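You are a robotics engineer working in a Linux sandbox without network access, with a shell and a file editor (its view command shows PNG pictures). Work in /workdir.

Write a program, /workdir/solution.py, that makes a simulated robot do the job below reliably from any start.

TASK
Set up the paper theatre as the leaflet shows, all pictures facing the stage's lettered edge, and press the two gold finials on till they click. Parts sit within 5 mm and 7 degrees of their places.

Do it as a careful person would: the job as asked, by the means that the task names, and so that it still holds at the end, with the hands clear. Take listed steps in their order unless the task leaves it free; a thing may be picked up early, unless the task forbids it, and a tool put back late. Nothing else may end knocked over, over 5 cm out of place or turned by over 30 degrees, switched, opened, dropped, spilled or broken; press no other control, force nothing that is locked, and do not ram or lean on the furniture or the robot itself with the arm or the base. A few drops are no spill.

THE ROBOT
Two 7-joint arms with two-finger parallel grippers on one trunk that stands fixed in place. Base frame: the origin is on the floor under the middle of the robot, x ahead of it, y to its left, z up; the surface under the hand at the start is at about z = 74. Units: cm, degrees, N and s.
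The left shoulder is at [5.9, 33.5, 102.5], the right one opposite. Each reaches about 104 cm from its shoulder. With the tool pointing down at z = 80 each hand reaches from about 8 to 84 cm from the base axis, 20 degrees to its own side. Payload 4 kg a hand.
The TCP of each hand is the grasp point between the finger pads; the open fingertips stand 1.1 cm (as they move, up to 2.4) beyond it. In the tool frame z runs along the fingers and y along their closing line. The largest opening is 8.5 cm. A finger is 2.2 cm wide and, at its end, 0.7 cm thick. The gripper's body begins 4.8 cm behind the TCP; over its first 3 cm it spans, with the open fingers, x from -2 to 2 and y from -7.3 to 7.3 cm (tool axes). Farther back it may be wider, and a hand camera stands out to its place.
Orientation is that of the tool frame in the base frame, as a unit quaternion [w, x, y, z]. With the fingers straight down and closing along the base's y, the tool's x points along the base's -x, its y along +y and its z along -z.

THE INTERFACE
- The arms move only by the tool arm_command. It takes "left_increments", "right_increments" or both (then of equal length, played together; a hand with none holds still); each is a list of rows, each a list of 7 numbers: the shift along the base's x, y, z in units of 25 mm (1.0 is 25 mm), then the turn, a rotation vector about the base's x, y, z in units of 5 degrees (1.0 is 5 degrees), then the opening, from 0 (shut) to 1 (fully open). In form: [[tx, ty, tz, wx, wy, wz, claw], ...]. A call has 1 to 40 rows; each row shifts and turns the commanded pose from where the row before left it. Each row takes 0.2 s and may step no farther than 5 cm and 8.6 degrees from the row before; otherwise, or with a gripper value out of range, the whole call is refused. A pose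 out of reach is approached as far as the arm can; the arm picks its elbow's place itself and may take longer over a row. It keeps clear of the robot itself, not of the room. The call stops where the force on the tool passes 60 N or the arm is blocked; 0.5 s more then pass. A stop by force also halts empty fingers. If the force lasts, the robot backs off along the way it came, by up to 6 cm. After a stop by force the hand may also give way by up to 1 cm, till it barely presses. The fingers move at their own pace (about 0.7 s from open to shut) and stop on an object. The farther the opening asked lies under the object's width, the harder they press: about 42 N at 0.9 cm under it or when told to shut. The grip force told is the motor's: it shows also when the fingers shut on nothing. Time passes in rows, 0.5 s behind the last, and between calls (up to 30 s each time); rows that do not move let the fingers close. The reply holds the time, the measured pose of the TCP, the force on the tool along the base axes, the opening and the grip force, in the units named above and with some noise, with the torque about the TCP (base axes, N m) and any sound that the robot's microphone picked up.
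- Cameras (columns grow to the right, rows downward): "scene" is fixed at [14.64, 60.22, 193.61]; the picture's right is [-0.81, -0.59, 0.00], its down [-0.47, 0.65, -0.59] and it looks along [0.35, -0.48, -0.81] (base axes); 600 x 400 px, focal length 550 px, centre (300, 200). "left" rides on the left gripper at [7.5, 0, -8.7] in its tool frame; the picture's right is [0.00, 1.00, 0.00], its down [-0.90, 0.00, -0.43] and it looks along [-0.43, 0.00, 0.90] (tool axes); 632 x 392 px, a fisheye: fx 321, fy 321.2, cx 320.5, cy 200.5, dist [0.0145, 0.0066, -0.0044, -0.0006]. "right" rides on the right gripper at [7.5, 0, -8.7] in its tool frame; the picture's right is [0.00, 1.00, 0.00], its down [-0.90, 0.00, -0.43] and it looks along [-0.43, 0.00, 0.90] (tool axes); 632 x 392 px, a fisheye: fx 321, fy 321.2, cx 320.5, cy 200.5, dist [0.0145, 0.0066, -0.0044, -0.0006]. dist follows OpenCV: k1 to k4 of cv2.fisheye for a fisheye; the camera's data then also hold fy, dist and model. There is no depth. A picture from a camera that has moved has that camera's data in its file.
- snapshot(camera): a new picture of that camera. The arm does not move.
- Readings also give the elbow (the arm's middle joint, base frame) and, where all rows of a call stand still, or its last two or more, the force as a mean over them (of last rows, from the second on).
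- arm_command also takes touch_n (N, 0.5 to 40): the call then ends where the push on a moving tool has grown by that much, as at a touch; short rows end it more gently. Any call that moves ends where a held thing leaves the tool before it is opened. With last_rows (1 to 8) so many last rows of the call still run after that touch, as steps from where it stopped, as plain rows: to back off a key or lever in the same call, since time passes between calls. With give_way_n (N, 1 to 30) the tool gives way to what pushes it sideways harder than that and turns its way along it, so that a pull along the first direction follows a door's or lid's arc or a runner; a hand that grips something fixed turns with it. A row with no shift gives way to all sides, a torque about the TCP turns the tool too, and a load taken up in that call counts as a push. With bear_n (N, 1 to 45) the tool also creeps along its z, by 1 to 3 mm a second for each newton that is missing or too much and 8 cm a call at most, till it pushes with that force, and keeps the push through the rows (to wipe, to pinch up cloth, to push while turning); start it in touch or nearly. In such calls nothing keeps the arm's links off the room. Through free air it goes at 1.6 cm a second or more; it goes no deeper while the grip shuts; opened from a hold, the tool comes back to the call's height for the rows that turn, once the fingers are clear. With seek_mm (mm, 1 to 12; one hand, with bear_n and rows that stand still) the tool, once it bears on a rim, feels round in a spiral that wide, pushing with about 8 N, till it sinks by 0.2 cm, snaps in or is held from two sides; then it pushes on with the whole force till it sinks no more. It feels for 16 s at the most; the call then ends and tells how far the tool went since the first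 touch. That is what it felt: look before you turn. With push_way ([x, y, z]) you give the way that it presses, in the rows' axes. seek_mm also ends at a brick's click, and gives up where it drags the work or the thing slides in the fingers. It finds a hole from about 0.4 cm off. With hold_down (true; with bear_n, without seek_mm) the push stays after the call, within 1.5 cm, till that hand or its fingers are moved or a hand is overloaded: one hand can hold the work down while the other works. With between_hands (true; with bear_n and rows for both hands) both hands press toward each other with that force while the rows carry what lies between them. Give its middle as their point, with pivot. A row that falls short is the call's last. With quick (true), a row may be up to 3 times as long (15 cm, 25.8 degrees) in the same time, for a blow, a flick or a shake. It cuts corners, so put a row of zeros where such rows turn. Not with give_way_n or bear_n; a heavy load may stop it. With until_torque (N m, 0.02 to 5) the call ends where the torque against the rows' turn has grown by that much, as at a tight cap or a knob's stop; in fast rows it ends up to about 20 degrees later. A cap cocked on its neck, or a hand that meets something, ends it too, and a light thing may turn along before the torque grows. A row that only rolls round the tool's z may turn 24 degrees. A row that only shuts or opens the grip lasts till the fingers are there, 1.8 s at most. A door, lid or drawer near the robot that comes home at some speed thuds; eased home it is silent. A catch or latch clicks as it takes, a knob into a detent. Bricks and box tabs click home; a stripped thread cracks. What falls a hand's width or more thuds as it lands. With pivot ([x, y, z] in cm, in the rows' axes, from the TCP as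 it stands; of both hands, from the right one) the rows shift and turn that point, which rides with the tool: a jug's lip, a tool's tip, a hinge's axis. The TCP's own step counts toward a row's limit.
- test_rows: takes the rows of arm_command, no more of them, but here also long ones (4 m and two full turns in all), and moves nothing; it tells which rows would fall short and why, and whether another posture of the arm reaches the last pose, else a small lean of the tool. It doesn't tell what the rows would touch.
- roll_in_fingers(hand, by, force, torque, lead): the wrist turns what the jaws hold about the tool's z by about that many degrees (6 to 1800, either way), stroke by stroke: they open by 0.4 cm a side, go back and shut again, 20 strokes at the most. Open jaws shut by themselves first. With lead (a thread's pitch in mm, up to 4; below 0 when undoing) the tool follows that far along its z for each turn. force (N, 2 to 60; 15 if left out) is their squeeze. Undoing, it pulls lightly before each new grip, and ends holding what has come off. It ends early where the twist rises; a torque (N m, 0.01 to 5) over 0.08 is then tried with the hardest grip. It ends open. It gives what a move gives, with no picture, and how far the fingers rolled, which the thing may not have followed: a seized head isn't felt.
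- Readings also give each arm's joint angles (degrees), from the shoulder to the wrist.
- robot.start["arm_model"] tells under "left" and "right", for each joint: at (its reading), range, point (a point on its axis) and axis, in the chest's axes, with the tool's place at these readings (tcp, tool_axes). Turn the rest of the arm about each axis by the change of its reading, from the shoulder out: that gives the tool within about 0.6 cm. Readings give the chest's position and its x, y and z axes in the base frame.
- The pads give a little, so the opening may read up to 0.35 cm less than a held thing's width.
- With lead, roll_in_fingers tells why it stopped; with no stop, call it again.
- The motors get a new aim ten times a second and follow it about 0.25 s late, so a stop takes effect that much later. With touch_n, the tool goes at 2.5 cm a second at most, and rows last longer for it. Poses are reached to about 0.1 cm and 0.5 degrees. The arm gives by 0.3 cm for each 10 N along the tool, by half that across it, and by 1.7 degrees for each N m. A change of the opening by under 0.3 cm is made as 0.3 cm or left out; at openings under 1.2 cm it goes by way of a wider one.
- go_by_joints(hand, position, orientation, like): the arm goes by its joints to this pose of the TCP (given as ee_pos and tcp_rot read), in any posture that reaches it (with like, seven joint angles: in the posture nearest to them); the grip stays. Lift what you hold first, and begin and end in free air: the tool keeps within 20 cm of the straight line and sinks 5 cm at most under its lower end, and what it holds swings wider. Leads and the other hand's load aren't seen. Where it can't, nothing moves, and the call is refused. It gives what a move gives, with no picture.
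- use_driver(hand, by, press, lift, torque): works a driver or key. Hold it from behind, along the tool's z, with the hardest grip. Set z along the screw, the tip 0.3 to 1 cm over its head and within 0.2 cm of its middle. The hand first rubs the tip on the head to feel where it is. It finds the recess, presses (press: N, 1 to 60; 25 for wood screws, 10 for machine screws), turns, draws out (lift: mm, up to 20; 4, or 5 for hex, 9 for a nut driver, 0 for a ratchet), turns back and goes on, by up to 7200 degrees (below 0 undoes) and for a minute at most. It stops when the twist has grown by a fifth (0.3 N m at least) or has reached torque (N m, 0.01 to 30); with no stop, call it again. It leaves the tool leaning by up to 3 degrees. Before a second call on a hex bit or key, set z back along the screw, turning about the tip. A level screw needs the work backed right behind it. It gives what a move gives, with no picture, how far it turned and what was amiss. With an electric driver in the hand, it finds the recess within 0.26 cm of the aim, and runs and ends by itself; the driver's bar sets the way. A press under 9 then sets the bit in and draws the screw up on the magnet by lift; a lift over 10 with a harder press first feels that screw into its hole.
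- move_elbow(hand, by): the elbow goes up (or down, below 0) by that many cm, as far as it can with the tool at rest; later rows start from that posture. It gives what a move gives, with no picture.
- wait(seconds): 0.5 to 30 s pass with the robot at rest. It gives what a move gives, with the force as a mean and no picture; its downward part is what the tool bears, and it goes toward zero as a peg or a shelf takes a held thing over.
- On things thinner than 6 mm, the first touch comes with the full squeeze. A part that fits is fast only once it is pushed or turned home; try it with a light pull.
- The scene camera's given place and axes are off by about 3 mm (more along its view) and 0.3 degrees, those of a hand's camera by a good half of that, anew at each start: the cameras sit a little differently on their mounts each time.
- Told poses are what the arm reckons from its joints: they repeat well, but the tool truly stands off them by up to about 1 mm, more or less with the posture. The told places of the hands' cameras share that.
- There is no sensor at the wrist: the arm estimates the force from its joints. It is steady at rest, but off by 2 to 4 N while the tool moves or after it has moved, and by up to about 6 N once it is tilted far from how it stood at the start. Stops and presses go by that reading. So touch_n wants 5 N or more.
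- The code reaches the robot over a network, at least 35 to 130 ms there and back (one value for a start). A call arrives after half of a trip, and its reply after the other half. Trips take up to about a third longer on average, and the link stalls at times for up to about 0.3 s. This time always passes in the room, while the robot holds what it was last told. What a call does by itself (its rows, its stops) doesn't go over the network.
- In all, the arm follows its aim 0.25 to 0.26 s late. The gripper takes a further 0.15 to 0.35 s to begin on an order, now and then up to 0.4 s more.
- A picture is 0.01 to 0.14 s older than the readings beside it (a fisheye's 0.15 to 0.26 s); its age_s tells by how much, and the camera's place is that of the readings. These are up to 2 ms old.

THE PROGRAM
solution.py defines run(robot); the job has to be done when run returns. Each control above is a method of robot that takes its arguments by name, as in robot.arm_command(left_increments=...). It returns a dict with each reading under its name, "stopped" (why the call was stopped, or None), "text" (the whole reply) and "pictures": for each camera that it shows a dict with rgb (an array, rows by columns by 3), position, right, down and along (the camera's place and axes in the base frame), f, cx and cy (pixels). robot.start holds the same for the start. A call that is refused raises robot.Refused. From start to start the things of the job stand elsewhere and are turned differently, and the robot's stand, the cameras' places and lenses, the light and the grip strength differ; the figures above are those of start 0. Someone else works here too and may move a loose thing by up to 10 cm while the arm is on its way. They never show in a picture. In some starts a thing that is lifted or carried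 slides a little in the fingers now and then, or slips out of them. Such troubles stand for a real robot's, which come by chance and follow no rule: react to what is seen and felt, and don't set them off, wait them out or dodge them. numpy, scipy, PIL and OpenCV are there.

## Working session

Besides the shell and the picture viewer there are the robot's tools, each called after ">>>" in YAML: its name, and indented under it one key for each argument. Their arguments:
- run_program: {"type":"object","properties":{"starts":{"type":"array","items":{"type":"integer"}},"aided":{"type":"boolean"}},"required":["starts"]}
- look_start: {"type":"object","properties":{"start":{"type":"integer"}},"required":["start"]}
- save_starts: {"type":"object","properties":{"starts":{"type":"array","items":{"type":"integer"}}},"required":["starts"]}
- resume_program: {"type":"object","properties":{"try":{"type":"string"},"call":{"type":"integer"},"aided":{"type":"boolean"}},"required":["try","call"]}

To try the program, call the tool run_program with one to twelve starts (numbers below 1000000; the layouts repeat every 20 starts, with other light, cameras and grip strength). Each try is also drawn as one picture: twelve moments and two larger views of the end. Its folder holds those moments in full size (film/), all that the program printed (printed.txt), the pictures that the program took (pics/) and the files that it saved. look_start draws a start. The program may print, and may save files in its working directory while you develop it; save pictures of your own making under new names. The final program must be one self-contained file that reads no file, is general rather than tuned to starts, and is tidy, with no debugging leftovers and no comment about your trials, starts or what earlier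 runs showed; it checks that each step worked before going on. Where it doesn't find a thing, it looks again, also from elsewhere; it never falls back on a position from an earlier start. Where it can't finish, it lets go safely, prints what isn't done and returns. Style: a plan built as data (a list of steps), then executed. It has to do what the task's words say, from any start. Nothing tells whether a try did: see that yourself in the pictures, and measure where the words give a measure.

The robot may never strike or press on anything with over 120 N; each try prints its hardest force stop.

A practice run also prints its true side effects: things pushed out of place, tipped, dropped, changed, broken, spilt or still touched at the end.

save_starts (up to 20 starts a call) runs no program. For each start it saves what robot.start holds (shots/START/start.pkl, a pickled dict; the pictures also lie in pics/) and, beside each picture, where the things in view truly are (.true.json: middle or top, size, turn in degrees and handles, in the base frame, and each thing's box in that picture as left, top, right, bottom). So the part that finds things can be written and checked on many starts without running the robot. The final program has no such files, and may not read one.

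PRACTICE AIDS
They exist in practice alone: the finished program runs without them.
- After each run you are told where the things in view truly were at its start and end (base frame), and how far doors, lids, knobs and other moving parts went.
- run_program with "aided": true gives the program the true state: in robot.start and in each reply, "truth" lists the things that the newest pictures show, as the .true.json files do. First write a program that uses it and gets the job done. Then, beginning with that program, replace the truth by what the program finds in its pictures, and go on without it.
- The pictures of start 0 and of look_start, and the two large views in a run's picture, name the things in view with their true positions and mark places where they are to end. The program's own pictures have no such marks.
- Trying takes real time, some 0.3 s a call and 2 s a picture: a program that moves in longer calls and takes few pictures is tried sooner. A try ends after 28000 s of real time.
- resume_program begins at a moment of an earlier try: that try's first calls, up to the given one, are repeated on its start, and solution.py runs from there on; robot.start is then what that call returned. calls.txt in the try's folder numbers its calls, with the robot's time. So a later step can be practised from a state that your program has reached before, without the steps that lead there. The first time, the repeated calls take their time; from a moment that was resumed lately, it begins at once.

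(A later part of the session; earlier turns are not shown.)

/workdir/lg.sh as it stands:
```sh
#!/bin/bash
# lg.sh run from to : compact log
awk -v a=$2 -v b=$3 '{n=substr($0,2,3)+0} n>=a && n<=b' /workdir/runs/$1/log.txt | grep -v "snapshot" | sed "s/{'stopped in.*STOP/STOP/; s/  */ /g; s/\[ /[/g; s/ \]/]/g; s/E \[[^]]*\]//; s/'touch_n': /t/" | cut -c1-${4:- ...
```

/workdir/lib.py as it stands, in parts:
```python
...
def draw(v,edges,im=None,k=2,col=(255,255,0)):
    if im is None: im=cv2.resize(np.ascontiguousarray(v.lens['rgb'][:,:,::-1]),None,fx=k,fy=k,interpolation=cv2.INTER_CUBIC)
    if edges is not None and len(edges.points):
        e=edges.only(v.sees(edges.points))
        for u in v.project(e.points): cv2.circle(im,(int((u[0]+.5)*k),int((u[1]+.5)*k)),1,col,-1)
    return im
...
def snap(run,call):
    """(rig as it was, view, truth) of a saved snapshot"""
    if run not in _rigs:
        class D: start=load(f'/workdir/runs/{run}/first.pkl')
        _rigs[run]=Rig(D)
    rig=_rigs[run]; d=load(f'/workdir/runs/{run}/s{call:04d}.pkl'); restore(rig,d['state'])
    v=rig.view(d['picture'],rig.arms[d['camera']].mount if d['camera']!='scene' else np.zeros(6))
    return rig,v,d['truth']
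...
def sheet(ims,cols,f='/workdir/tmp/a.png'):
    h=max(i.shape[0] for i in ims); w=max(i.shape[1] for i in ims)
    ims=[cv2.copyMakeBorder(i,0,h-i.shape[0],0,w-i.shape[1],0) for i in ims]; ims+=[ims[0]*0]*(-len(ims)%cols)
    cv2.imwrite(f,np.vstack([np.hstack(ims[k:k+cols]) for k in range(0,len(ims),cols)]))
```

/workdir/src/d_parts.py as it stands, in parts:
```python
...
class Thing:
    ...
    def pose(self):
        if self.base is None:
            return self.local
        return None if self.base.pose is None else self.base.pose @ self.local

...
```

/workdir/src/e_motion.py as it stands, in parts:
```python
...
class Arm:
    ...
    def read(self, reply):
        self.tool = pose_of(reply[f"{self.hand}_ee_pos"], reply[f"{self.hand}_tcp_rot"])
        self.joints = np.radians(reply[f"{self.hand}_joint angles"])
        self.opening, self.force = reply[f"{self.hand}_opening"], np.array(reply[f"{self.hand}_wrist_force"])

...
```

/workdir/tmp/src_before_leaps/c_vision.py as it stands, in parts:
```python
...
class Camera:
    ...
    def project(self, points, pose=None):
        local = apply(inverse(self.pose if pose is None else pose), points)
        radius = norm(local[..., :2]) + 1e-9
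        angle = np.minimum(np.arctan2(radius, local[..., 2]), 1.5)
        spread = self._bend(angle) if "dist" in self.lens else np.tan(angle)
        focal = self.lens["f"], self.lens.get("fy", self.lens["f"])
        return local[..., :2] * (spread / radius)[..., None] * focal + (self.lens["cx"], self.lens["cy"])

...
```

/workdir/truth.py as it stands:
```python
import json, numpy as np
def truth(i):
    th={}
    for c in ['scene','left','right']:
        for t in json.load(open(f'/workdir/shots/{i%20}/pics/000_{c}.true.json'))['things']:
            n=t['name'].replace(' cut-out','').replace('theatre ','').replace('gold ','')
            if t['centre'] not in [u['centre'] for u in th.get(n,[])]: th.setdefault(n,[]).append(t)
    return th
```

>>> resume_program:
  try: "021_start109"
  call: 367
  aided: true

```text
start 109: the program ran to its end; ended at 925 s after 2 calls; force stops 0; side effects: none; picture: runs/023_start109/film.png
truly, at the start (base frame, cm): theatre stage middle [59.5, -2.1, 75.5], turned 28.0 degrees; sky backdrop cut-out middle [72.4, 33.5, 82.6], turned -84.0 degrees; apple tree cut-out middle [73.0, -26.4, 80.7], turned -88.0 degrees; cottage cut-out middle [65.1, 26.1, 79.5], turned -84.0 degrees; fir tree cut-out middle [63.9, 37.1, 80.8], turned -84.0 degrees; pink flower cut-out middle [64.6, -26.7, 78.9], turned -88.0 degrees; sunflower cut-out middle [57.1, 34.8, 78.9], turned -84.0 degrees; tulip cut-out middle [58.3, 24.4, 78.8], turned -84.0 degrees; toadstool cut-out middle [50.9, 27.1, 77.2], turned -84.0 degrees; snail cut-out middle [56.1, -26.9, 77.1], turned -88.0 degrees; theatre post middle [74.9, -35.4, 83.9], turned -88.0 degrees; theatre post middle [67.9, -35.6, 83.9], turned -88.0 degrees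; theatre arch middle [64.6, -43.5, 79.1], turned -178.0 degrees; gold finial middle [70.5, -24.0, 76.6], turned -18.0 degrees; gold finial middle [49.6, -27.5, 76.6], turned -108.0 degrees; arch parts board middle [64.4, -35.2, 75.4], turned -88.0 degrees
truly, at the end (base frame, cm): theatre stage middle [59.5, -2.1, 75.5], turned 28.0 degrees; sky backdrop cut-out middle [55.8, 5.1, 84.0], turned 28.0 degrees; apple tree cut-out middle [51.2, -1.6, 82.1], turned 28.0 degrees; pink flower cut-out middle [53.6, -5.3, 80.3], turned 28.0 degrees; sunflower cut-out middle [65.6, 1.0, 80.3], turned 28.0 degrees; tulip cut-out middle [59.6, -2.3, 80.2], turned 28.0 degrees; toadstool cut-out middle [65.4, -4.3, 78.6], turned 28.0 degrees; snail cut-out middle [58.0, -8.2, 78.5], turned 28.0 degrees; theatre post middle [52.1, -14.9, 84.3], turned -92.0 degrees; theatre post middle [74.2, -3.2, 84.3], turned -93.0 degrees; theatre arch middle [63.2, -9.0, 93.9], turned 28.0 degrees; gold finial middle [34.6, -29.6, 75.0], turned 158.0 degrees; gold finial middle [74.3, -3.2, 93.9], turned -177.0 degrees; arch parts board middle [64.4, -35.2, 75.4], turned -88.0 degrees; slotted scenery board middle [61.4, 32.3, 74.8], turned -84.0 degrees
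leap [ 33.39 -33.38  78.15  24.   -66.     0.  ] [-10.5   4.1  -5.4 101.6   0.4  74.3 124.8] [  20.3   68.7   15.    83.2    2.6   93.3 -163.3] det 0.9999999999999999
same the second finial slipped out of the fingers
The theatre is set up.
[369   924] END cpu 3
```

```bash
cd /workdir; ./lg.sh 021_start108 132 200 210 | grep -v "fit gold_balls" | cut -c1-190
```

```text
[132 309] go_b l 0 J [-13. 6. -2. 100. 0. 74. 132.] [39.97 39.99 105.03 60.26 0.1 -0.06] F [0.1 -0.2 -0.7] op 1.47 0.0  
[133 313] arm_ r 8 [51.25 -32.64 85.92 -94.46 -0.16 -0.01] F [1.4 0.5 0.5] op 1.47 0.1  
[134 313] fit track slab share 0.87 n 342 moved [0.06 0.02 0.] [0. 0. -0.23] at [62.24 -34.56 75.6] -94.7 
[134 313] fit measure pink flower share 0.92 n 151 moved [0. -0.03 0.01] [-0.83 0.02 0.06] at [63.4 -26.12 74.41] -94.6 [(134, [63.3, -25.9, 78.9], -94.0, 0)]
[135 317] arm_ r 11 [63.7 -24.14 87.13 -94.67 40.01 -0.97] F [-1.1 -0.9 1.4] op 1.47 0.1  
[136 317] fit check_unmoved slab share 0.85 n 265 moved [-0.07 -0.11 0.] [0. 0. 0.] at [62.14 -34.48 75.6] -94.7 
[137 320] arm_ r 4 {t12} [63.7 -24.16 83.2 -94.52 40.01 -1.03] F [-1.7 -0.3 0.4] op 1.47 0.0  
[138 321] arm_ r 1 [63.68 -24.16 83.21 -94.54 39.94 -1.11] F [-2.3 -0.2 0.4] op 0.32 21.1  
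[139 322] arm_ r 3 [63.68 -24.14 85.2 -94.67 39.86 -0.98] F [-1. 1.5 0.5] op 0.0 17.3  
[139 322] TROUBLE the pink flower slipped out of the fingers
[140 323] go_b r 0 J [31. 63. 15. 51. 21. 87. 59.] LIKEOFF [63.67 -24.14 85.2 -94.52 40.01 -1.03] F [-1. 1.5 0.5] op 0.0 21.2  {'stopped (right hand)': 'the held thing left the tool; the com
[140 323] TROUBLE stopped (right hand): the held thing left the tool; the commanded pose is now the measured one
[141 329] go_b r 0 J [16. 21. -3. 82. 2. 72. 161.] [52.02 -18.97 104.01 -0.22 5.04 0.24] F [-0.1 -1.4 -0.7] op 0.0 20.8  
[142 331] arm_ r 1 [51.99 -19.06 103.98 -0.22 5.04 0.24] F [-0.4 -1.3 -0.9] op 8.48 0.1  
[143 333] arm_ l 10 [51.99 16.98 104.04 0.23 4.93 -0.01] F [-0.1 0.3 -0.3] op 1.47 0.0  
[144 335] arm_ l 1 [51.99 16.97 104.05 0.23 5.04 -0.01] F [-0.1 0.3 -0.5] op 8.51 0.0  
[147 335] STEP 9 set_part right pink flower cpu 30
[148 341] arm_ l 10 [40. 39.96 104.97 60. 0.1 -0.06] F [-0.4 -0.5 -0.2] op 8.51 0.1  
[149 344] go_b r 0 J [-13. 34. -31. 83. 18. 68. 160.] [55.62 -28.04 95.27 -0.11 -0.11 0.23] F [-0.6 0.7 -0.6] op 8.48 0.0  
[151 348] go_b r 0 J [19. 58. -0. 30. 0. 93. 160.] [69.01 -10.62 95.26 -0.46 -0.34 -0.] F [-0.9 -1.5 -0.5] op 8.48 0.1  
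[153 349] arm_ r 3 [69.05 -10.65 96.79 -0.46 -0.34 -0.] F [-1. -0.9 -2.1] op 8.48 0.0  
[154 366] go_b r 0 J [-1. 48. 18. 49. -13. 85. -166.] [67.62 -41.18 96.75 -0.46 -0.12 0.11] F [-0.5 -0.4 -0.2] op 8.48 0.2  
[155 367] arm_ r 3 [67.59 -41.2 95.25 -0.34 -0.11 0.11] F [-0.3 0.5 0.3] op 8.48 0.2  
[157 370] arm_ r 6 [59.54 -41.21 96.76 -0.46 -0. 0.11] F [-1.3 0.4 -0.2] op 8.48 0.0  
[158 380] go_b r 0 J [2. 43. -2. 57. 2. 80. 40.] [65.52 -29.52 96.76 -135.59 0.15 0.06] F [-1.2 -0.1 -0.8] op 8.48 0.0  
[159 383] arm_ r 7 [73.55 -29.47 95.29 -135.08 0.26 0.02] F [-0.6 -0.5 -0.1] op 8.48 0.1  
[160 383] fit measure_fallen pink flower share 0.87 n 253 moved [0.01 -0.08 0.04] [-0.55 0.26 -0.63] at [63.28 -26.04 74.44] -95.0 [(160, [63.3, -25.9, 78.9], -95.0, 0)]
[160 383] fit measure_fallen pink flower share 0.07 n 18 moved [-0.03 0.36 0.08] [3.86 -2.39 -0.94] at [55.79 -0.34 75.88] -12.6 [(160, [63.3, -25.9, 78.9], -95.0, 0)]
[160 383] fit measure_fallen pink flower share 0.19 n 51 moved [-0.49 0.49 0.23] [5.37 2.74 4.03] at [62.92 -25.56 83.07] -99.1 [(160, [63.3, -25.9, 78.9], -95.0, 0)]
[161 384] arm_ r 3 [73.55 -29.49 97.16 -135.08 0.15 0.06] F [-0.5 -0.1 0.1] op 8.48 0.0  
[162 388] go_b r 0 J [-6. 25. 2. 92. -21. 53. 64.] [58.75 -31.38 97.17 -134.85 -19.91 -0.2] F [1. -0.6 -0.3] op 8.48 0.1  
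[163 390] arm_ r 5 [58.67 -31.37 87.15 -135.12 -20.15 0.1] F [0. -0.5 0.4] op 8.48 0.1  
[165 392] arm_ r 4 [58.21 -27.21 87.24 -135.12 -20.15 0.1] F [-0.9 -1.2 -1.4] op 8.48 0.0  
[166 392] fit find_fallen pink flower share 0.87 n 253 moved [0. -0. 0.] [0. -0.03 -0.03] at [63.28 -26.05 74.44] -95.0 [(166, [63.3, -25.9, 78.9], -95.0, 0)]
[167 395] arm_ r 1 [58.21 -27.22 87.23 -135.12 -20.15 0.1] F [-0.9 -1.1 -1.3] op 1.47 0.0  
[168 397] arm_ r 8 [63.45 -26.15 87.91 -95.19 -0.29 -0.66] F [-1.5 -0.7 -0.8] op 1.52 0.1  
[169 397] fit check_unmoved pink flower share 0.00 n 0 moved [0. 0. 0.] [0. 0. 0.] at [63.28 -26.05 74.44] -95.0 [(169, [63.3, -25.9, 78.9], -95.0, 0)]
[170 399] arm_ r 4 {t12} [63.3 -26.06 83.84 -95.27 -0.29 -0.82] F [-0.2 -1.2 -0.3] op 1.52 0.1  
[171 400] arm_ r 1 [63.37 -26.11 83.96 -95.19 0.01 -0.32] F [-0.5 -0.5 0.6] op 0.32 21.9  
[172 402] arm_ r 3 [63.37 -26.1 85.99 -95.19 0.01 -0.32] F [-1.5 -1.1 -0.6] op 0.29 21.4  
[173 403] arm_ r 3 [63.33 -26.09 87.41 -95.19 -0.06 -0.41] F [-1.3 -0.9 -0.8] op 0.29 21.7  
[174 409] go_b r 0 J [39. 12. 2. 100. -0. 68. -37.] [35.96 -9.98 100.97 -180. -0.34 0.] F [0.6 1. 0.3] op 0.29 21.6  
[175 412] arm_ l 10 [36.05 8.41 99.26 29.88 -40.08 -0.08] F [1.1 0.9 -0.4] op 8.51 0.0  
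[176 412] fit measure pink flower share 0.99 n 144 moved [0.05 0.03 0.11] [0. -0.45 0.] at [36.23 -10.01 91.08] 180.0 [(176, [36.1, -10.1, 95.5], -180.0, 0)]
[177 415] arm_ l 10 [40.05 40.02 104.97 59.9 0.1 -0.06] F [-0.1 0.2 0.] op 8.51 0.2  
[178 425] go_b r 0 J [30. 45. -3. 68. 1. 66. 136.] [55.96 -1.08 89.42 -11.83 -0.34 2.15] F [-1.5 -0.8 -1.7] op 0.29 21.0  
[179 426] arm_ r 3 [56.02 -1.08 87.85 -11.37 -0.51 1.68] F [-0.8 -0.6 -0.7] op 0.29 21.3  
[180 426] fit track slab share 0.64 n 228 moved [-0.04 0.03 0.] [0. 0. -0.18] at [62.39 -1.98 77.] -11.8 
[181 427] arm_ r 4 [55.93 -0.98 87.26 -11.83 -0.33 2.04] F [0.4 -1.8 -0.5] op 0.29 21.6  
[182 429] arm_ r 7 {t8} [55.95 -0.95 85.7 -11.83 -0.33 2.04] F [-1. -0.4 3.3] op 0.29 21.7  
[183 430] arm_ r 1 [55.96 -0.96 85.6 -11.83 -0.33 2.04] F [-1.2 -1.8 0.5] op 1.47 0.1  
[184 434] arm_ r 12 [60.59 -14.24 88.17 -11.82 -0.34 -0.04] F [-1. -0.3 -0.2] op 1.47 0.0  
[185 434] fit track slab share 0.68 n 560 moved [0.07 0. 0.] [0. 0. 0.39] at [62.46 -1.99 77.] -11.4 
[185 434] fit measure pink flower share 0.68 n 111 moved [-0.02 0. 0.13] [2.03 0.48 -0.05] at [55.76 -0.69 75.93] -11.4 [(185, [55.7, -0.7, 80.3], -12.0, 3)]
[185 434] STEP 10 set_part left toadstool cpu 36
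[186 436] arm_ r 10 [38.96 -35.95 104.89 -59.75 -0.06 0.1] F [-2.2 -0.1 -0.2] op 1.47 0.1  
[187 438] arm_ l 1 [40.06 40. 104.96 59.9 0.1 -0.06] F [0. -0.2 -0.1] op 1.44 0.1  
[188 441] arm_ l 7 [42.6 37.27 83.85 89.03 -0.08 0.24] F [0.3 -1.7 0.3] op 1.44 0.2  
[189 441] fit track slab share 0.91 n 167 moved [-0.12 0.06 0.] [0. 0. 0.33] at [65.31 33.49 75.6] -90.7 
[189 441] fit measure toadstool share 0.94 n 119 moved [-0.05 -0.02 0.] [-0.5 0.03 -0.02] at [54.24 29.68 74.4] -90.7 [(189, [54.1, 29.6, 77.2], -91.0, 0)]
[190 445] arm_ l 6 [54.32 29.98 83.59 89.41 -10.06 0.27] F [-0.4 0.1 0.8] op 1.44 0.0  
[191 445] fit check_unmoved slab share 0.92 n 79 moved [0.03 -0.08 0.] [0. 0. 0.] at [65.23 33.46 75.6] -90.7 
[192 447] arm_ l 4 {t12} [54.25 30.02 79.54 89.41 -10.06 0.27] F [-0.2 1. -0.3] op 1.44 0.1  
[193 449] arm_ l 1 [54.2 30.01 79.55 89.32 -9.99 0.35] F [-1.8 0.8 0.6] op 0.29 21.2  
[194 450] arm_ l 3 [54.33 30.02 81.59 89.32 -9.99 0.35] F [-0.2 -0.4 0.9] op 0.29 21.2  
[195 454] arm_ l 8 [37.97 30.03 85.53 89.3 -9.99 0.51] F [-1.5 0.6 -1.3] op 0.29 21.6  
[196 462] go_b l 0 J [58. 35. 3. 97. 7. 41. -49.] [38. -7.28 85.56 168.36 -9.81 0.04] F [0.5 -1.4 0.] op 0.29 21.9  
[197 465] arm_ l 11 [65.29 -7.32 83.17 168.69 -10.28 0.14] F [-1.7 -0.6 0.3] op 0.29 21.1  
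[198 465] fit track slab share 0.53 n 263 moved [-0.14 0.11 0.] [0. 0. -0.66] at [62.35 -1.86 77.] -12.1 
[199 467] arm_ l 4 [65.17 -7.2 82.52 168.24 -10.27 0.1] F [-0.3 0. 0.] op 0.29 21.3  
[200 469] arm_ l 7 {t8} [65.16 -7.22 80.95 168.24 -10.27 0.1] F [-1.4 -0.5 2.2] op 0.29 21.3  
```

```bash
cd /workdir; grep -v "^$" src/d_parts.py | sed -n '1,48p' | cut -c1-170; echo ......; sed -n '/^class Thing/,$p' src/d_parts.py | grep -v "^$" | cut -c1-190
```

```text
# ---------------------------------------------------------------- the kit
TABLE_Z = 74.0
TAB = 1.2                       # how deep a tab or a post's foot sits in a board
STAGE_SIZE, BOARD_SIZE = (29.0, 20.5, 3.0), (26.0, 30.0, 1.6)
POST_RADIUS, PEG_RADIUS, POST_SHOULDER, POST_HEIGHT, POST_DEPTH = 0.7, 0.4, 16.8, 19.0, 2.2
POST_X, POST_Y = 12.5, -7.85    # the post holes in the stage, along its lettered edge
BAR = (13.8, 1.0, 1.0)          # half length, half width and thickness of the arch's bar
BAND = (15.57, 16.0)            # the gold band round a post
TIP_RADIUS, CHAMFER = 0.225, 0.25
BALL_RADIUS, BALL_HEIGHT = 1.09, 1.5
COLLAR_RADIUS, NECK_RADIUS, COLLAR_HEIGHT, SOCKET_RADIUS = 0.85, 0.75, 0.7, 0.42
CREAM, WHITE, GRASS, LEAF = (205, 195, 170), (200, 198, 188), (95, 135, 55), (65, 120, 60)
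RED, BROWN, YELLOW, PINK = (175, 58, 46), (115, 75, 45), (205, 170, 35), (200, 85, 140)
PURPLE, FIR, SKY, SAND = (100, 50, 125), (45, 100, 80), (110, 145, 170), (205, 178, 125)
BRIGHTER, DARKER = (1, 0, 0), (-1, 0, 0)
FROM_RED, TO_RED, FROM_GOLD = (0.3, -1, -0.35), (-0.3, 1, -0.3), (0, -0.35, -1)
def oval(x, z, across, up, angle=0.0, arc=360):
    steps = np.radians(np.linspace(0, arc, 33))[:32 if arc == 360 else 33]
    flat = np.stack([across * np.cos(steps), up * np.sin(steps)], 1)
    return flat @ turn(2, angle)[:2, :2].T + (x, z)
def dome(x, z, across, up):
    return oval(x, z, across, up, arc=180)
def panel(x0, x1, z0, z1):
    return np.array([(x0, z0), (x1, z0), (x1, z1), (x0, z1)], float)
def gable(half, z0, z1):
    return np.array([(-half, z0), (half, z0), (0, z1)], float)
def petals(colour, z, count, radius, length, width):
    angles = 90 + np.arange(count) * 360 / count
    return [(colour, oval(radius * np.cos(np.radians(a)), z + radius * np.sin(np.radians(a)), length, width, a))
            for a in angles]
TUFT = [(GRASS, dome(0, 1.3, 2.2, 0.9))]
STALK = TUFT + [(LEAF, panel(-0.27, 0.27, 2.2, 5.0))] + [(LEAF, oval(1.12 * s, 3.2, 1.27, 0.5, 33 * s)) for s in (-1, 1)]
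# What each cut-out shows, back to front, and the point (x, z) of it that fingers take.
PICTURES = {
    "backdrop": [(SKY, np.concatenate([[(-10.85, 1.3), (10.85, 1.3)], dome(0, 13.1, 10.85, 3.1)])),
                 ((110, 140, 65), dome(-4.3, 1.3, 6.3, 4.0)), (GRASS, dome(4.8, 1.3, 5.8, 3.0)),
                 (YELLOW, oval(0, 13.1, 1.5, 1.5)), (WHITE, oval(-6.2, 13.35, 2.4, 0.8)),
                 (WHITE, oval(-6.6, 13.95, 1.2, 0.8)), (WHITE, oval(6.0, 13.5, 2.4, 0.8)),
                 (WHITE, oval(5.6, 14.1, 1.2, 0.8))],
    "apple tree": TUFT + [(BROWN, panel(-0.6, 0.6, 2.2, 6.0)), ((95, 150, 70), oval(0, 8.95, 2.9, 3.45))]
                  + [(RED, oval(x, z, 0.42, 0.42)) for x, z in ((0, 8.7), (-1.4, 7.9), (1, 7.1), (1.6, 9.5), (-0.8, 10.5))],
    "cottage": [((190, 115, 50), panel(-2.6, 2.6, 1.3, 6.6)), ((130, 65, 45), gable(2.95, 6.55, 9.95)),
                ((55, 90, 125), panel(-0.65, 0.65, 1.3, 3.95)), ((200, 190, 130), panel(-1.9, -0.7, 4.55, 6.0)),
                ((200, 190, 130), panel(0.7, 1.9, 4.55, 6.0)), ((200, 190, 130), oval(0, 7.8, 0.5, 0.5))],
    "fir tree": TUFT + [(BROWN, panel(-0.52, 0.52, 2.15, 2.8)), (FIR, gable(2.85, 2.75, 7.6)),
                        (FIR, gable(2.35, 5.35, 10.1)), (FIR, gable(1.7, 7.95, 12.5))],
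    "pink flower": STALK + petals(PINK, 6.35, 5, 1.35, 1.08, 0.85) + [(YELLOW, oval(0, 6.35, 0.55, 0.55))],
    "tulip": STALK + [(PURPLE, oval(0.72 * s, 6.4, 1.1, 1.85, -10 * s)) for s in (-1, 1)]
......
class Thing:
    """Something on the table: its look (edges), its bulk (boxes, points) and where it was last seen (pose)."""
    def __init__(self, name, boxes, points):
        self.name, self.boxes, self.points = name, boxes, points
        self.base, self.local = None, None
    @property
    def pose(self):
        if self.base is None:
            return self.local
        return None if self.base.pose is None else self.base.pose @ self.local
    def put(self, pose, base=None):
        """Notes where it is; with a base it rides along when that is seen to have moved."""
        self.base, self.local = base, pose if base is None else inverse(base.pose) @ pose
class Leaflet(Thing):
    """An A3 sheet that leans back; its frame lies in the middle of its foot."""
    def __init__(self):
        lean = turn(0, -32)
        super().__init__("leaflet", Boxes.spanning((-21.5, 21.5, -0.5, 12, 0, 30.5)).moved(lean), np.zeros((0, 3)))
        corners = np.array([(-21, 0, 0), (21, 0, 0), (21, 0, 29.7), (-21, 0, 29.7)])
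        self.rim = Edges.joined([Edges.line(start, end, np.cross((0, 1, 0), end - start), DARKER, spacing=1.0)
                                 for start, end in zip(corners, np.roll(corners, -1, 0))]).moved(lean)
    def edges(self, eye):
        return self.rim
class Patch(Thing):
    """A piece of the table to be looked over."""
    def __init__(self, x, y, radius=10.0):
        super().__init__("table", Boxes(), np.zeros((0, 3)))
        self.focus, self.radius = np.zeros(3), radius
        self.put(shift(x, y, TABLE_Z + 3.2))
    def edges(self, eye):
        return Edges.joined([Edges.ring(self.focus, share * self.radius, BRIGHTER) for share in (0.4, 0.9)])
class Slab(Thing):
    """The stage or a board; its frame lies in the middle of its top."""
    def __init__(self, name, size, to_table, hollows=None, extras=Boxes()):
        x, y, z = size
        boxes = Boxes.spanning((-x / 2, x / 2, -y / 2, y / 2, -z, 0)) + extras
        super().__init__(name, boxes, boxes.outline(1.5))
        self.size, self.to_table, self.hollows = np.array(size), to_table, hollows
        self.top, self.focus = TABLE_Z + z, np.zeros(3)
    def edges(self, eye):
        rim = slab_edges(self.size, self.to_table, eye)
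        return rim if self.hollows is None else Edges.joined([rim, self.hollows])
def grip_at(x, z, beyond, flip, tilt, thickness):
    """The tool's pose in a part's frame with the fingertips so far beyond the point (x, z)."""
    return tool_pose((x, 0, z, flip, tilt, 0)) @ shift(z=beyond - fingertip(thickness))
class Part(Thing):
    """A thing to be set in the stage.
    It offers grips (tool poses in its frame, with their merit) and variants (turns of it that change nothing
    or next to nothing, with their cost). Its leeway is how far it may stand off its place; depth is how far
    it goes into that place, and slack how much of that may be missing when it is let go. Its falls are the
    ways it may come to rest when dropped (tipped over, turned in its plane), the likeliest first.
    """
    slack, pecks, lost_at = 0.25, ((0.2, 0), (-0.2, 0), (0, 0.2), (0, -0.2)), None
    def lose(self, pose):
        """Notes that it has gone from this pose."""
        self.put(None)
        self.lost_at = apply(pose, self.focus)[:2]
    def all_edges(self, eye):
        return self.edges(eye)
    def waiting(self, put):
        """Where the tool waits, to look, before it goes to this pose."""
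        return raised(put, self.depth + 1)
    def in_fingers(self, view, pose):
        """Its pose, corrected by as much as the camera of the hand that holds it can see."""
        return pose
class CutOut(Part):
    """A flat picture with a tab; its frame lies in the middle of the tab's lower edge."""
    thickness, depth, leeway, scale = 0.3, TAB, (0.2, 0.1, 0.03, 2.0, 0.3, 0.3), 50
    falls = [(-90, 0), (90, 0), *product((-72, 72), range(0, 360, 90)), *product((0,), range(0, 360, 24)),
             *product((-46, 46, -22, 22), range(0, 360, 45))]
    def __init__(self, name, extras=Boxes()):
        self.layers, self.extras, (x, z) = PICTURES[name], extras, HANDLES[name]
        if name in SLOTS:
            self.layers = [(CREAM, panel(-tab_half(name) + 0.1, tab_half(name) - 0.1, 0.1, 1.3))] + self.layers
        self.paint = np.full((18 * self.scale, 24 * self.scale), -1, np.int32)
        for index, (_, shape) in enumerate(self.layers):
            cv2.fillPoly(self.paint, [self._cells(shape)], index)
        filled = cv2.dilate((self.paint >= 0).astype(np.uint8), cv2.getStructuringElement(cv2.MORPH_ELLIPSE, (13, 13)))
        self.rim = cv2.findContours(filled, cv2.RETR_EXTERNAL, cv2.CHAIN_APPROX_NONE)[0][0][::4, 0] / self.scale - (12, 1)
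        inner = np.argwhere(filled[::self.scale, ::self.scale])[:, ::-1] - (12, 1)
        flat = np.concatenate([self.rim[::5], inner])
        low, high = flat.min(0), flat.max(0)
        super().__init__(name, Boxes.spanning((low[0], high[0], -0.15, 0.15, low[1], high[1])) + extras,
                         np.concatenate([np.insert(flat, 1, 0, 1), extras.outline(0.7)]))
        self.face = Edges.joined([self._layer_edges(index) for index in range(len(self.layers))])
        self.focus = np.array([0, 0, 0.6 * high[1]])
        self.variants = [(shift(z=TAB) @ turn(0, np.clip(lean, -2, 2)) @ shift(z=z - TAB)
                          @ turn(0, lean - np.clip(lean, -2, 2)) @ shift(z=-z), abs(lean))
                         for lean in (0, -2, 2, -3.5, 3.5, -5, 5, -7, 7)]
        grips = [(grip_at(x, z, beyond, flip, tilt, self.thickness), tilt)
                 for beyond, flip, tilt in product((1.7, 1.1, 0.5, -0.1, -0.7), (0, 180), range(-40, 41, 10))]
        self.grips = [(grip, min(self._covered(grip), 6) / 2 - abs(tilt) / 25) for grip, tilt in grips
                      if self._covered(grip) > 2.3 and self._clears(grip)]
    def _cells(self, flat):
        return np.round((np.asarray(flat) + (12, 1)) * self.scale).astype(np.int32)
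    def layer_at(self, flat):
        cells = np.clip(self._cells(flat), 0, np.array(self.paint.shape[::-1]) - 1)
        return self.paint[cells[..., 1], cells[..., 0]]
    def _covered(self, grip):
        """How many square cm of the picture a pad covers."""
        x, z = np.meshgrid(np.arange(-1, 1.1, 0.2), fingertip(self.thickness) - np.arange(0.1, 3.7, 0.2))
        return 0.04 * (self.layer_at(apply(grip, np.stack([x, 0 * x, z], -1))[..., ::2]) >= 0).sum()
    def _clears(self, grip):
        gripper = Gripper.at(self.thickness)
        return min(gripper.body.distance(apply(inverse(grip), self.points)),
                   self.extras.distance(apply(grip, gripper.points))) > 0.35
    def rescues(self):
        """Grips that get it up from the table: (grip, merit, the width across its edges or 0 for one on its faces)."""
        for z, flip, tilt in product((1.6, 3.0, HANDLES[self.name][1]), (0, 180), range(0, 360, 15)):
            grip = grip_at(0, z, 0.8, flip, tilt, self.thickness)
            if self._covered(grip) > 1.5 and self._clears(grip):
                yield grip, 2, 0
        outline = np.concatenate([np.insert(self.rim, 1, 0, 1), self.extras.outline(0.1)])
        for angle in range(-75, 91, 15):
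            across, _, along = apply(turn(1, -angle), outline).T
            for middle in np.arange(along.min(), along.max(), 0.4):
                aside = np.abs(along - middle)
                ends = [np.where(aside < 1.35, side * across - 0.15 * aside, -99).argmax() for side in (-1, 1)]
                width, spot = np.ptp(across[ends]), turn(1, angle) @ shift(across[ends].mean(), 0, middle)
                merit = -aside[ends].max() - abs(angle) / 60 - norm(spot[:3, 3] - self.focus) / 8
                for side, flip, tilt in product((-90, 90), (-90, 90), (0, -14, 14)):
                    if 1 < width < 7.2 and aside[ends].max() < 0.6:
                        yield spot @ turn(0, side) @ grip_at(0, 0, -0.3, flip, tilt, width), merit - abs(tilt) / 12, width
    def _layer_edges(self, index):
        """The edges of one coloured shape where it lies on top and stands out against what is beside it."""
        shape = self.layers[index][1]
        closed = np.concatenate([shape, shape[:1]])
        run = np.concatenate([[0], np.cumsum(norm(np.diff(closed, axis=0)))])
        spots = np.arange(0.13, run[-1], 0.6 if run[-1] > 20 else 0.28)
        flat = np.stack([np.interp(spots, run, closed[:, i]) for i in (0, 1)], 1)
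        along = unit(np.diff(closed, axis=0))[np.searchsorted(run, spots) - 1]
        outward = along[:, ::-1] * (1, -1)
        colours = tones([colour for colour, _ in self.layers] + [CREAM])
        step = colours[self.layer_at(flat + 0.1 * outward)] - colours[index]
        keep = (self.layer_at(flat - 0.06 * outward) == index) & (norm(step) > 0.35)
        return Edges.of(np.insert(flat, 1, -0.15, 1), np.insert(along, 1, 0, 1), np.insert(outward, 1, 0, 1),
                        step, 0.8).only(keep)
    def edges(self, eye):
        """The picture's edges, if the eye is far enough in front of it."""
        return self.face.only(unit(eye - self.face.points)[:, 1] < -0.22)
    def all_edges(self, eye):
        """Those, and the outline of its plain back."""
        along = unit(np.insert(np.roll(self.rim, -1, 0) - np.roll(self.rim, 1, 0), 1, 0, 1))[::3]
        back = Edges.of(np.insert(self.rim[::3], 1, 0.15, 1), along, np.cross(along, (0, 1, 0)))
        return Edges.joined([self.edges(eye), back.only(unit(eye - back.points)[:, 1] > 0.22)])
class Arch(CutOut):
    """A bar with two holes under a flat crest; its frame lies in the middle of the bar's underside."""
    depth, leeway, pecks = POST_HEIGHT - POST_SHOULDER, (0.6, 0.6, 0.03, 1.0, 0.1, 2.0), ()
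    def __init__(self):
        x, y, z = BAR
        super().__init__("arch", Boxes.spanning((-x, x, -y, y, 0, z)))
        self.focus, self.variants = np.array([0, 0, z]), [(np.eye(4), 0)]
    def edges(self, eye):
        """The crest's picture, the holes and the bar's outline."""
        x, y, z = BAR
        sets = [super().edges(eye)]
        if unit(eye)[2] > 0.3:
            sets += [Edges.ring((s * POST_X, 0, z), 0.46, (1, 0.3, 0), count=12) for s in (-1, 1)]
        for outward in np.array([(1, 0, 0), (0, 1, 0), (-1, 0, 0), (0, -1, 0)], float):
            middle, along = outward * BAR, np.cross(UP, outward) * BAR
            near = (eye - middle) @ outward > 0
            level = 0 if near == (eye[2] > z / 2) else z
            side = Edges.line(middle - along + level * UP, middle + along + level * UP, outward + (2 * level - z) * UP,
                              FROM_RED, 0.4, 0.6 if outward[1] else 0.25)
            behind_crest = outward[1] and level and not near
            sets.append(side.only(np.abs(side.points[:, 0]) > (11 if behind_crest else -1)))
        return Edges.joined(sets)
class Post(Part):
    """A red rod with a thin peg on top; its frame lies in the middle of its foot."""
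    thickness, depth, leeway, slack = 2 * POST_RADIUS, POST_DEPTH, (0.1, 0.1, 0.03, 2.0, 2.0, 0), 0.6
    variants = [(turn(2, spin), 0) for spin in range(0, 360, 20)]
    falls = [(tip, 0) for tip in (90, 82, 98, 70, 110, 55, 38, 20, 0)]
    def __init__(self, name):
        rings = [Edges.ring(z * UP, POST_RADIUS if z < POST_SHOULDER else PEG_RADIUS, BRIGHTER, count=6).points
                 for z in np.linspace(0, POST_HEIGHT, 22)]
        super().__init__(name, Boxes.spanning((-0.7, 0.7, -0.7, 0.7, 0, POST_SHOULDER),
                                              (-0.4, 0.4, -0.4, 0.4, POST_SHOULDER, POST_HEIGHT)), np.concatenate(rings))
        self.focus = np.array([0, 0, 12.0])
        self.grips = [(grip_at(0, POST_SHOULDER - 1.9, 1.8, 0, tilt, self.thickness), 3 - abs(tilt) / 25)
                      for tilt in (0, -15, 15, 30)]
    def rescues(self):
        """Grips across it that leave its top free: (grip, merit, width)."""
        for z, spin, tilt in product((4, 7, 10), range(0, 360, 15), (-110, -90, -70, -50, 50, 70, 90, 110)):
            yield turn(2, spin) @ grip_at(0, z, 0.2, 0, tilt, self.thickness), -abs(z - 8) / 4, self.thickness
    @staticmethod
    def band(eye):
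        return Edges.joined([arc_edges(z, POST_RADIUS, eye, s * UP, TO_RED, 0.5) for z, s in zip(BAND, (-1, 1))])
    def edges(self, eye):
        return Edges.joined([cylinder_edges(POST_RADIUS, 0.3, BAND[0] - 0.2, eye, FROM_RED, 0.5, 0.4), self.band(eye)])
    def all_edges(self, eye):
        """Those, and its two ends."""
        return Edges.joined([self.edges(eye), arc_edges(0, POST_RADIUS, eye, -UP, FROM_RED, 0.5),
                             arc_edges(POST_SHOULDER, POST_RADIUS, eye, UP, FROM_RED, 0.5),
                             cylinder_edges(PEG_RADIUS, POST_SHOULDER + 0.4, POST_HEIGHT - CHAMFER, eye, (0, 0, 0))])
    def in_fingers(self, view, pose):
        slides = [pose @ shift(z=z) for z in np.arange(-3, 2, 0.04)]
        scores = match_poses(self.band, slides, [view])
        return slides[scores.argmax()] if scores.max() > 0.5 else pose
class Finial(Part):
    """A gold ball on a collar; its frame lies in the ball's middle, with the socket toward -z."""
    thickness, depth, slack, focus = 2 * BALL_RADIUS, POST_HEIGHT - POST_SHOULDER - BAR[2], 0.65, np.zeros(3)
    leeway, pecks = (0.4, 0.4, 0.03, 0, 0, 0), ((0.28, 0), (-0.28, 0), (0, 0.25), (0, -0.25), (0.55, 0), (-0.55, 0))
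    variants = [(turn(2, spin), 0) for spin in range(0, 360, 15)]
    clicks_before = 0               # how many clicks had been heard when it was brought to its peg
    def __init__(self, name):
        self.grips = [(grip_at(0, 0, 0.75, 0, tilt, self.thickness), 3 - abs(tilt + 20) / 20) for tilt in range(-40, 1, 10)]
        rings = [Edges.ring(z * UP, np.sqrt(BALL_RADIUS ** 2 - z ** 2), BRIGHTER, count=10).points
                 for z in (-0.55, 0, 0.55, 0.9, 1.09)]
        rings.append(Edges.ring(-BALL_HEIGHT * UP, COLLAR_RADIUS, BRIGHTER, count=10).points)
        super().__init__(name, Boxes.spanning((-0.8, 0.8, -0.8, 0.8, -BALL_HEIGHT, 0.8)), np.concatenate(rings))
    def waiting(self, put):
        """So far behind the peg that the ball doesn't hide it."""
        ahead = put[:3, :3] @ (0.81, 0, 0.59)
        return shift(*-(2.6 + 3.1 * ahead[2]) / max(norm(ahead[:2]) ** 2, 0.25) * ahead[:2]) @ super().waiting(put)
    def in_fingers(self, view, pose):
        """The ball is seen to slide across the line of sight only."""
        x, y, z = apply(inverse(pose), view.eye)
        sight = turn(2, np.degrees(np.arctan2(y, x))) @ turn(1, np.degrees(np.arctan2(np.hypot(x, y), z)))
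        fit = fit_pose(self.ball, pose @ sight, [view], self.leeway)
        return fit.pose @ inverse(sight) if fit.share > 0.4 else pose
    def peg(self, eye):
        """The outline of its peg against the arch's bar, as seen from above."""
        tip = self.depth - BALL_HEIGHT
        steep = eye[2] - tip > norm(eye[:2]) * CHAMFER / (PEG_RADIUS - TIP_RADIUS)
        near = Edges.ring(-BALL_HEIGHT * UP, PEG_RADIUS, TO_RED, 0.2, 24)
        far = Edges.ring((tip - CHAMFER * steep) * UP, PEG_RADIUS if steep else TIP_RADIUS, TO_RED, 0.2, 24)
        edges = Edges.joined([near.only(near.outward @ eye > 0), far.only(far.outward @ eye <= 0),
                              cylinder_edges(PEG_RADIUS, -BALL_HEIGHT, tip - CHAMFER, eye, TO_RED, 0.2, 0.15)])
        rays = edges.points - eye
        behind = eye + rays * (-BALL_HEIGHT - eye[2]) / rays[:, 2:]
        return edges._replace(step=edges.step * (np.abs(behind[:, :2]) < (1.2, 0.9)).all(1, keepdims=True))
    @staticmethod
    def ball(eye):
        return ball_edges(np.zeros(3), BALL_RADIUS, eye, FROM_GOLD, 0.0)
    @staticmethod
    def _behind_collar(eye, points):
        rays = unit(points - eye)
        rise = np.where(np.abs(rays[:, 2:]) < 1e-6, 1e-6, rays[:, 2:])
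        levels = np.linspace(-BALL_HEIGHT - 0.03, COLLAR_HEIGHT - BALL_HEIGHT, 8)
        return np.any([norm((eye + rays * (z - eye[2]) / rise)[:, :2]) < COLLAR_RADIUS for z in levels], 0)
    def edges(self, eye):
        """The outline of ball and collar against what lies behind them, and the socket's mouth."""
        ball = self.ball(eye)
        ball = ball.only(~self._behind_collar(eye, ball.points) & (ball.points[:, 2] > -0.7))
        mouth = -BALL_HEIGHT * UP
        rim = Edges.ring(mouth, COLLAR_RADIUS, FROM_GOLD, 0.0, 28)
        rim = rim.only((((eye - rim.points) * rim.outward).sum(1) > 0) != (eye[2] < mouth[2]))
        collar = Edges.joined([rim._replace(outward=rim.outward - UP),
                               cylinder_edges(COLLAR_RADIUS, mouth[2], mouth[2] + COLLAR_HEIGHT, eye, FROM_GOLD, 0.0, 0.12,
                                              COLLAR_RADIUS - NECK_RADIUS)])
        collar = collar.only(norm(np.cross(unit(collar.points - eye), eye)) > BALL_RADIUS + 0.06)
        socket = Edges.ring(mouth + 0.06 * UP, SOCKET_RADIUS, BRIGHTER, count=12)
        return Edges.joined([ball, collar, socket.only(np.full(12, unit(eye - mouth)[2] < -0.5))])
```

```bash
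cd /workdir; ./lg.sh 021_start108 298 306 230 | cut -c1-230; echo ...; ./lg.sh 021_start108 326 334 230;  echo ...; ./lg.sh 021_start108 360 365 230; echo ...; grep -n "STEP 18" runs/021_start108/log.txt | head -2
```

```text
[298 678] arm_ r 4 [57.48 -19.43 99.55 18.06 0.21 -0.15] F [-0.8 0.8 -0.5] op 8.48 0.1  
[299 687] go_b r 0 J [19. 8. -1. 92. 0. 80. -6.] [40.45 -19.97 107.75 -165.07 -0. 0.] F [-0.5 -0.5 -1.7] op 8.48 0.1  
[300 695] go_b r 0 J [18. 39. -1. 100. 1. 41. 149.] [50.39 -17.86 80.72 -12.05 -0.13 0.1] F [-2. -0.9 -1.4] op 8.48 0.1  
[301 696] arm_ r 4 [58.37 -17.89 80.66 -12.05 -0.13 0.1] F [-0.6 0.8 -0.6] op 8.48 0.1  
[302 696] fit gold_balls slab share 1.00 n 28 moved [-0.12 0.26 0.09] [0. 0. 0.] at [54.08 -17.34 75.18] 0.0 
[303 698] arm_ r 4 [56.78 -26.51 80.87 -12.05 -0.02 0.23] F [-0.9 0.3 -1.1] op 8.48 0.0  
[304 698] fit measure_finial slab share 0.50 n 28 moved [-0. 0. 0.01] [0. 0. 0.] at [54.08 -17.34 75.19] 0.0 
[304 698] fit measure_finial slab share 0.50 n 28 moved [0.02 -0.01 0.01] [0. 0. 0.] at [54.1 -17.35 75.1] 0.0 
[304 698] fit measure_finial first finial share 0.29 n 22 moved [-0.01 -0. 0.01] [-2.71 -0.61 0.] at [54.09 -17.35 75.11] -117.5 [(304, [49.6, -46.3, 76.6], -135.0, 95), (304, [51.6, -16.7, 75.3], 97.0, 0)]
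[304 698] fit measure_finial first finial share 0.27 n 25 moved [-0.01 0. 0.] [1.64 4.74 0.] at [54.1 -17.34 75.1] -105.1 [(304, [49.6, -46.3, 76.6], -135.0, 95), (304, [51.6, -16.7, 75.3], 97.0, 0)]
[304 698] fit measure_finial first finial share 0.27 n 24 moved [-0.01 -0. -0.01] [0.04 -2.18 0.] at [54.09 -17.35 75.11] 105.0 [(304, [49.6, -46.3, 76.6], -135.0, 95), (304, [51.6, -16.7, 75.3], 97.0, 0)]
[304 698] fit measure_finial first finial share 0.28 n 24 moved [-0.01 -0. -0.01] [-2.03 -1.55 0.] at [54.09 -17.35 75.11] 72.5 [(304, [49.6, -46.3, 76.6], -135.0, 95), (304, [51.6, -16.7, 75.3], 97.0, 0)]
[304 698] fit measure_finial first finial share 0.47 n 28 moved [-0.06 0.01 -0.01] [0. 0. 0.] at [54.02 -17.33 75.49] 0.0 [(304, [49.6, -46.3, 76.6], -135.0, 95), (304, [51.6, -16.7, 75.3], 97.0, 0)]
[304 698] TROUBLE the first finial isn't where it was seen
[305 701] arm_ r 8 [51.96 -18.95 103.95 0.1 5.16 -0.23] F [-0.7 -1.2 -0.3] op 8.48 0.2  
[306 704] arm_ l 10 [52.06 16.98 103.98 -0.01 4.93 -0.23] F [-0.4 -0.4 0.] op 8.51 0.0  
...
[326 740] arm_ r 7 {t8} [72.56 -12.6 95.86 -146.13 -20.19 0.13] F [1.2 -1.7 2.4] op 2.11 26.2  
[327 744] arm_ r 26 {t22} [72.95 -12.31 95.25 -146.03 -21.67 0.11] F [-0.1 -0.7 2.2] op 2.11 26.1  {'heard': 'snap'} STOP stopped in row 17 (right hand): the force on the tool changed by as much as was asked; the
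[328 745] arm_ r 1 [72.93 -12.32 95.19 -146.03 -21.67 0.11] F [-0.2 -1.8 0.1] op 2.85 0.1  
[329 748] arm_ r 8 [65.57 -15.91 102.21 -146.11 -20.22 0.02] F [0.5 -1.8 0.] op 2.85 0.1  
[330 748] fit track slab share 0.67 n 897 moved [0.1 -0.06 0.] [0. 0. -0.03] at [62.51 -2.05 77.] -11.4 
[330 748] fit measure first finial share 0.92 n 24 moved [0.01 -0.03 -0.12] [0. 0. 0.] at [73.08 -12.29 93.98] -11.4 [(330, [49.6, -46.3, 76.6], -135.0, 95), (330, [73.0, -12.1, 93.9], -3.0, 0)]
[330 748] STEP 17 press_finial right second finial cpu 65
[331 750] arm_ r 1 [65.58 -15.91 102.18 -146.11 -20.22 0.02] F [0.6 -1.8 -0.1] op 8.51 0.1  
[332 755] go_b r 0 J [-33. 29. -1. 121. -43. 27. 105.] [45.24 -46.5 82.68 -145.99 -20.2 0.15] F [0. -0.7 -0.3] op 8.51 0.1  
[333 755] fit gold_balls slab share 0.50 n 7 moved [-0.22 0.43 -0.03] [0. 0. 0.] at [49.58 -46.77 75.06] 0.0 
[333 755] TROUBLE the second finial isn't where it was seen
[334 760] arm_ r 8 {t20} [45.23 -46.48 94.67 -145.99 -20.2 0.15] F [0. -1.2 -1.6] op 8.51 0.0  
...
[360 836] arm_ r 1 [33.39 -22.67 78.24 -23.84 -72.16 0.19] F [-4.3 -1. -2.4] op 8.51 0.1  
[361 838] arm_ r 5 [33.43 -22.66 88.31 -23.84 -72.01 0.23] F [-3.4 -0.6 -2.8] op 8.51 0.2  
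[362 842] go_b r 0 J [25. 20. -4. 116. 2. 44. 126.] [38. -15.98 88.29 -24.01 0.05 -0.22] F [-0.7 -1.2 -0.8] op 8.51 0.0  
[363 843] arm_ r 6 [38.33 -15.95 81.4 -23.54 0.07 0.25] F [0.8 0. 0.] op 8.51 0.1  
[364 843] fit gold_balls slab share 0.32 n 9 moved [-0.02 0.26 -0.13] [0. 0. 0.] at [32.58 -22.54 74.96] 0.0 
[364 843] fit gold_balls slab share 0.33 n 7 moved [-0.05 -0.43 -0.14] [0. 0. 0.] at [55.35 2.37 77.95] 0.0 
[364 843] TROUBLE the second finial isn't where it was seen
[365 846] arm_ r 8 [51.99 -19.04 103.98 -0.23 4.93 -0.1] F [0.3 -1.4 -0.4] op 8.51 0.1  
...
570:[397   919] STEP 18 check_theatre cpu 85
647:[438   980] STEP 18 check_theatre cpu 94
```

```bash
cd /workdir; cat > tmp/t7.py <<'E'
exec(open('/workdir/lib.py').read())
ims=[]
for c in (333,364):
    rig,v,t=snap('021_start108',c)
    p=rig.scene.parts['second finial']; print(c,p.pose[:3,3], v.eye)
    im=draw(v,None,k=1); u=v.project(p.pose[None,:3,3])[0]; cv2.circle(im,(int(u[0]),int(u[1])),30,(255,255,0),1); ims.append(im)
sheet(ims,2)
E
python3 tmp/t7.py; ./lg.sh 021_start108 397 438 200 | cut -c1-150 | grep -v "arm_\|go_b" | head -50
```

```text
333 [ 49.53 -46.3   76.64] [ 48.59 -44.36  93.4 ]
364 [ 32.01 -21.99  75.78] [ 31.38 -12.98  90.03]
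[397 919] fit track slab share 0.71 n 378 moved [-0.03 -0.01 0.] [0. 0. 0.06] at [62.34 -1.95 77.] -11.5 
[397 919] fit measure second finial share 0.67 n 12 moved [0.04 -0.25 -0.1] [-0.36 -0.4 -0.] at [48.46 -7.11 94.] -11.5 [(397, [48.5, -7.0, 93.9], 89.
[397 919] STEP 18 check_theatre cpu 85
[398 920] TROUBLE the right hand can't get a view of the stage
[399 934] TROUBLE the left hand can't get a view of the stage
[401 938] fit track slab share 0.49 n 166 moved [0.26 0.27 0.] [0. 0. 0.08] at [62.65 -1.74 77.] -11.4 
[401 938] fit measure backdrop share 0.68 n 176 moved [0.1 -0.08 0.02] [-0.2 -0.1 -0.14] at [64.34 6.15 75.82] -11.5 [(401, [64.1, 6.1, 84.0], -12.0, 
[403 940] fit track slab share 0.63 n 703 moved [-0.11 -0.18 0.] [0. 0. 0.02] at [62.5 -1.9 77.] -11.4 
[403 940] fit measure apple tree share 0.62 n 116 moved [-0.12 0.02 0.1] [-0.05 0.36 -0.07] at [56.19 3.83 75.9] -11.4 [(403, [56.2, 3.8, 82.1], -12.0
[405 942] fit track slab share 0.67 n 581 moved [-0.02 -0.06 0.] [0. 0. -0.18] at [62.47 -1.96 77.] -11.6 
[405 942] fit measure cottage share 0.91 n 157 moved [0.04 0.04 0.1] [3.02 -0.5 -0.06] at [63.39 2.33 75.9] -11.6 [(405, [63.2, 2.2, 80.9], -12.0, 3)]
[407 943] fit track slab share 0.67 n 630 moved [0.02 0.05 0.] [0. 0. 0.08] at [62.51 -1.91 77.] -11.5 
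[407 943] fit measure fir tree share 0.57 n 89 moved [0.04 -0.01 -0.07] [-0.72 0.17 0.01] at [70.46 0.91 75.73] -11.5 [(407, [70.3, 0.9, 82.2], -12.0,
[411 951] fit track slab share 0.62 n 472 moved [0. -0.19 0.] [0. 0. 0.24] at [62.47 -2.09 77.] -11.2 
[411 951] fit measure pink flower share 0.60 n 98 moved [0.03 0. 0.1] [2.24 -0.13 -0.01] at [55.82 -0.82 75.9] -11.2 [(411, [55.7, -0.7, 80.3], -12.0,
[413 953] fit track slab share 0.62 n 482 moved [0.01 0.01 0.] [0. 0. 0.01] at [62.49 -2.08 77.] -11.2 
[413 953] fit measure tulip share 0.61 n 83 moved [-0.11 -0.03 0.04] [-1.32 0.23 -0.01] at [62.37 -2.13 75.84] -11.2 [(413, [62.3, -1.9, 80.2], -12.0,
[415 954] fit track slab share 0.62 n 395 moved [-0.04 -0.01 0.] [0. 0. -0.3] at [62.45 -2.08 77.] -11.5 
[415 954] fit measure sunflower share 0.59 n 109 moved [0.05 -0.04 0.02] [-0.16 -0.34 0.01] at [69.14 -3.54 75.82] -11.5 [(415, [69.0, -3.4, 80.3], -1
[417 956] fit track slab share 0.69 n 540 moved [0.07 -0.01 0.] [0. 0. 0.36] at [62.51 -2.1 77.] -11.2 
[417 956] fit measure snail share 0.64 n 61 moved [0.01 -0.04 0.22] [0.29 -0.91 0.03] at [57.49 -5.89 76.02] -11.1 [(417, [57.4, -5.6, 78.5], -11.0, 0
[419 958] fit track slab share 0.65 n 451 moved [-0.03 0.02 0.] [0. 0. -0.05] at [62.48 -2.07 77.] -11.2 
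[419 958] fit measure toadstool share 0.72 n 92 moved [-0.09 -0.02 0.08] [0.03 0.12 0.02] at [65.6 -7.45 75.88] -11.2 [(419, [65.5, -7.3, 78.6], -12.0
[421 960] fit track slab share 0.69 n 242 moved [-0.03 0.02 0.] [0. 0. -0.2] at [62.46 -2.04 77.] -11.4 
[421 960] fit measure first post share 0.95 n 62 moved [0.05 0.04 -0.4] [-0.59 0.5 -0.] at [73.21 -12.18 74.4] -11.4 [(421, [48.5, -7.0, 84.3], -90.0,
[423 961] fit track slab share 0.62 n 179 moved [-0.03 -0. 0.] [0. 0. 0.04] at [62.43 -2.04 77.] -11.4 
[423 961] fit measure first post share 0.99 n 68 moved [-0.02 0.04 -0.42] [-0.88 0.48 0.] at [73.12 -12.16 74.38] -11.4 [(423, [48.5, -7.0, 84.3], -90
[425 963] fit track slab share 0.45 n 56 moved [-0.01 0.01 0.] [0. 0. -0.28] at [62.42 -2.03 77.] -11.7 
[425 963] fit measure first post share 0.93 n 51 moved [0.08 0.05 -0.02] [-1.82 2.61 0.] at [73.17 -12.22 74.78] -11.7 [(425, [48.5, -7.0, 84.3], -90.
[427 966] fit track slab share 0.67 n 430 moved [0.12 0.06 0.] [0. 0. -0.04] at [62.56 -2. 77.] -11.7 
[427 966] fit measure second post share 0.90 n 61 moved [-0.05 0.05 -0.3] [-0.75 0.62 -0.] at [48.68 -7.08 74.5] -11.7 [(427, [48.5, -7.0, 84.3], -90.
[429 969] fit track slab share 0.69 n 710 moved [-0.13 0.01 0.] [0. 0. 0.6] at [62.43 -1.96 77.] -11.1 
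[429 969] fit measure arch share 0.68 n 128 moved [-0.64 -0.53 -0.1] [-1.53 -0.17 -1.36] at [60.83 -9.71 91.5] -11.7 [(429, [60.8, -9.5, 93.9], -12.0,
[431 971] fit track slab share 0.63 n 508 moved [0.05 -0.09 0.] [0. 0. -0.15] at [62.47 -2.06 77.] -11.3 
[431 971] fit measure arch share 0.52 n 97 moved [-0.66 -0.31 -0.18] [1.25 0.09 -1.11] at [60.86 -9.58 91.42] -11.6 [(431, [60.8, -9.5, 93.9], -12.0, 
[433 973] fit track slab share 0.63 n 546 moved [0.04 0.05 0.] [0. 0. -0.34] at [62.52 -2.01 77.] -11.6 
[433 973] fit measure arch share 0.54 n 101 moved [-0.47 -0.27 -0.24] [0.75 -0.84 -1.31] at [61.06 -9.53 91.36] -12.1 [(433, [60.8, -9.5, 93.9], -12.0
[433 973] TROUBLE the arch isn't seen in its place
[438 980] STEP 18 check_theatre cpu 94
```

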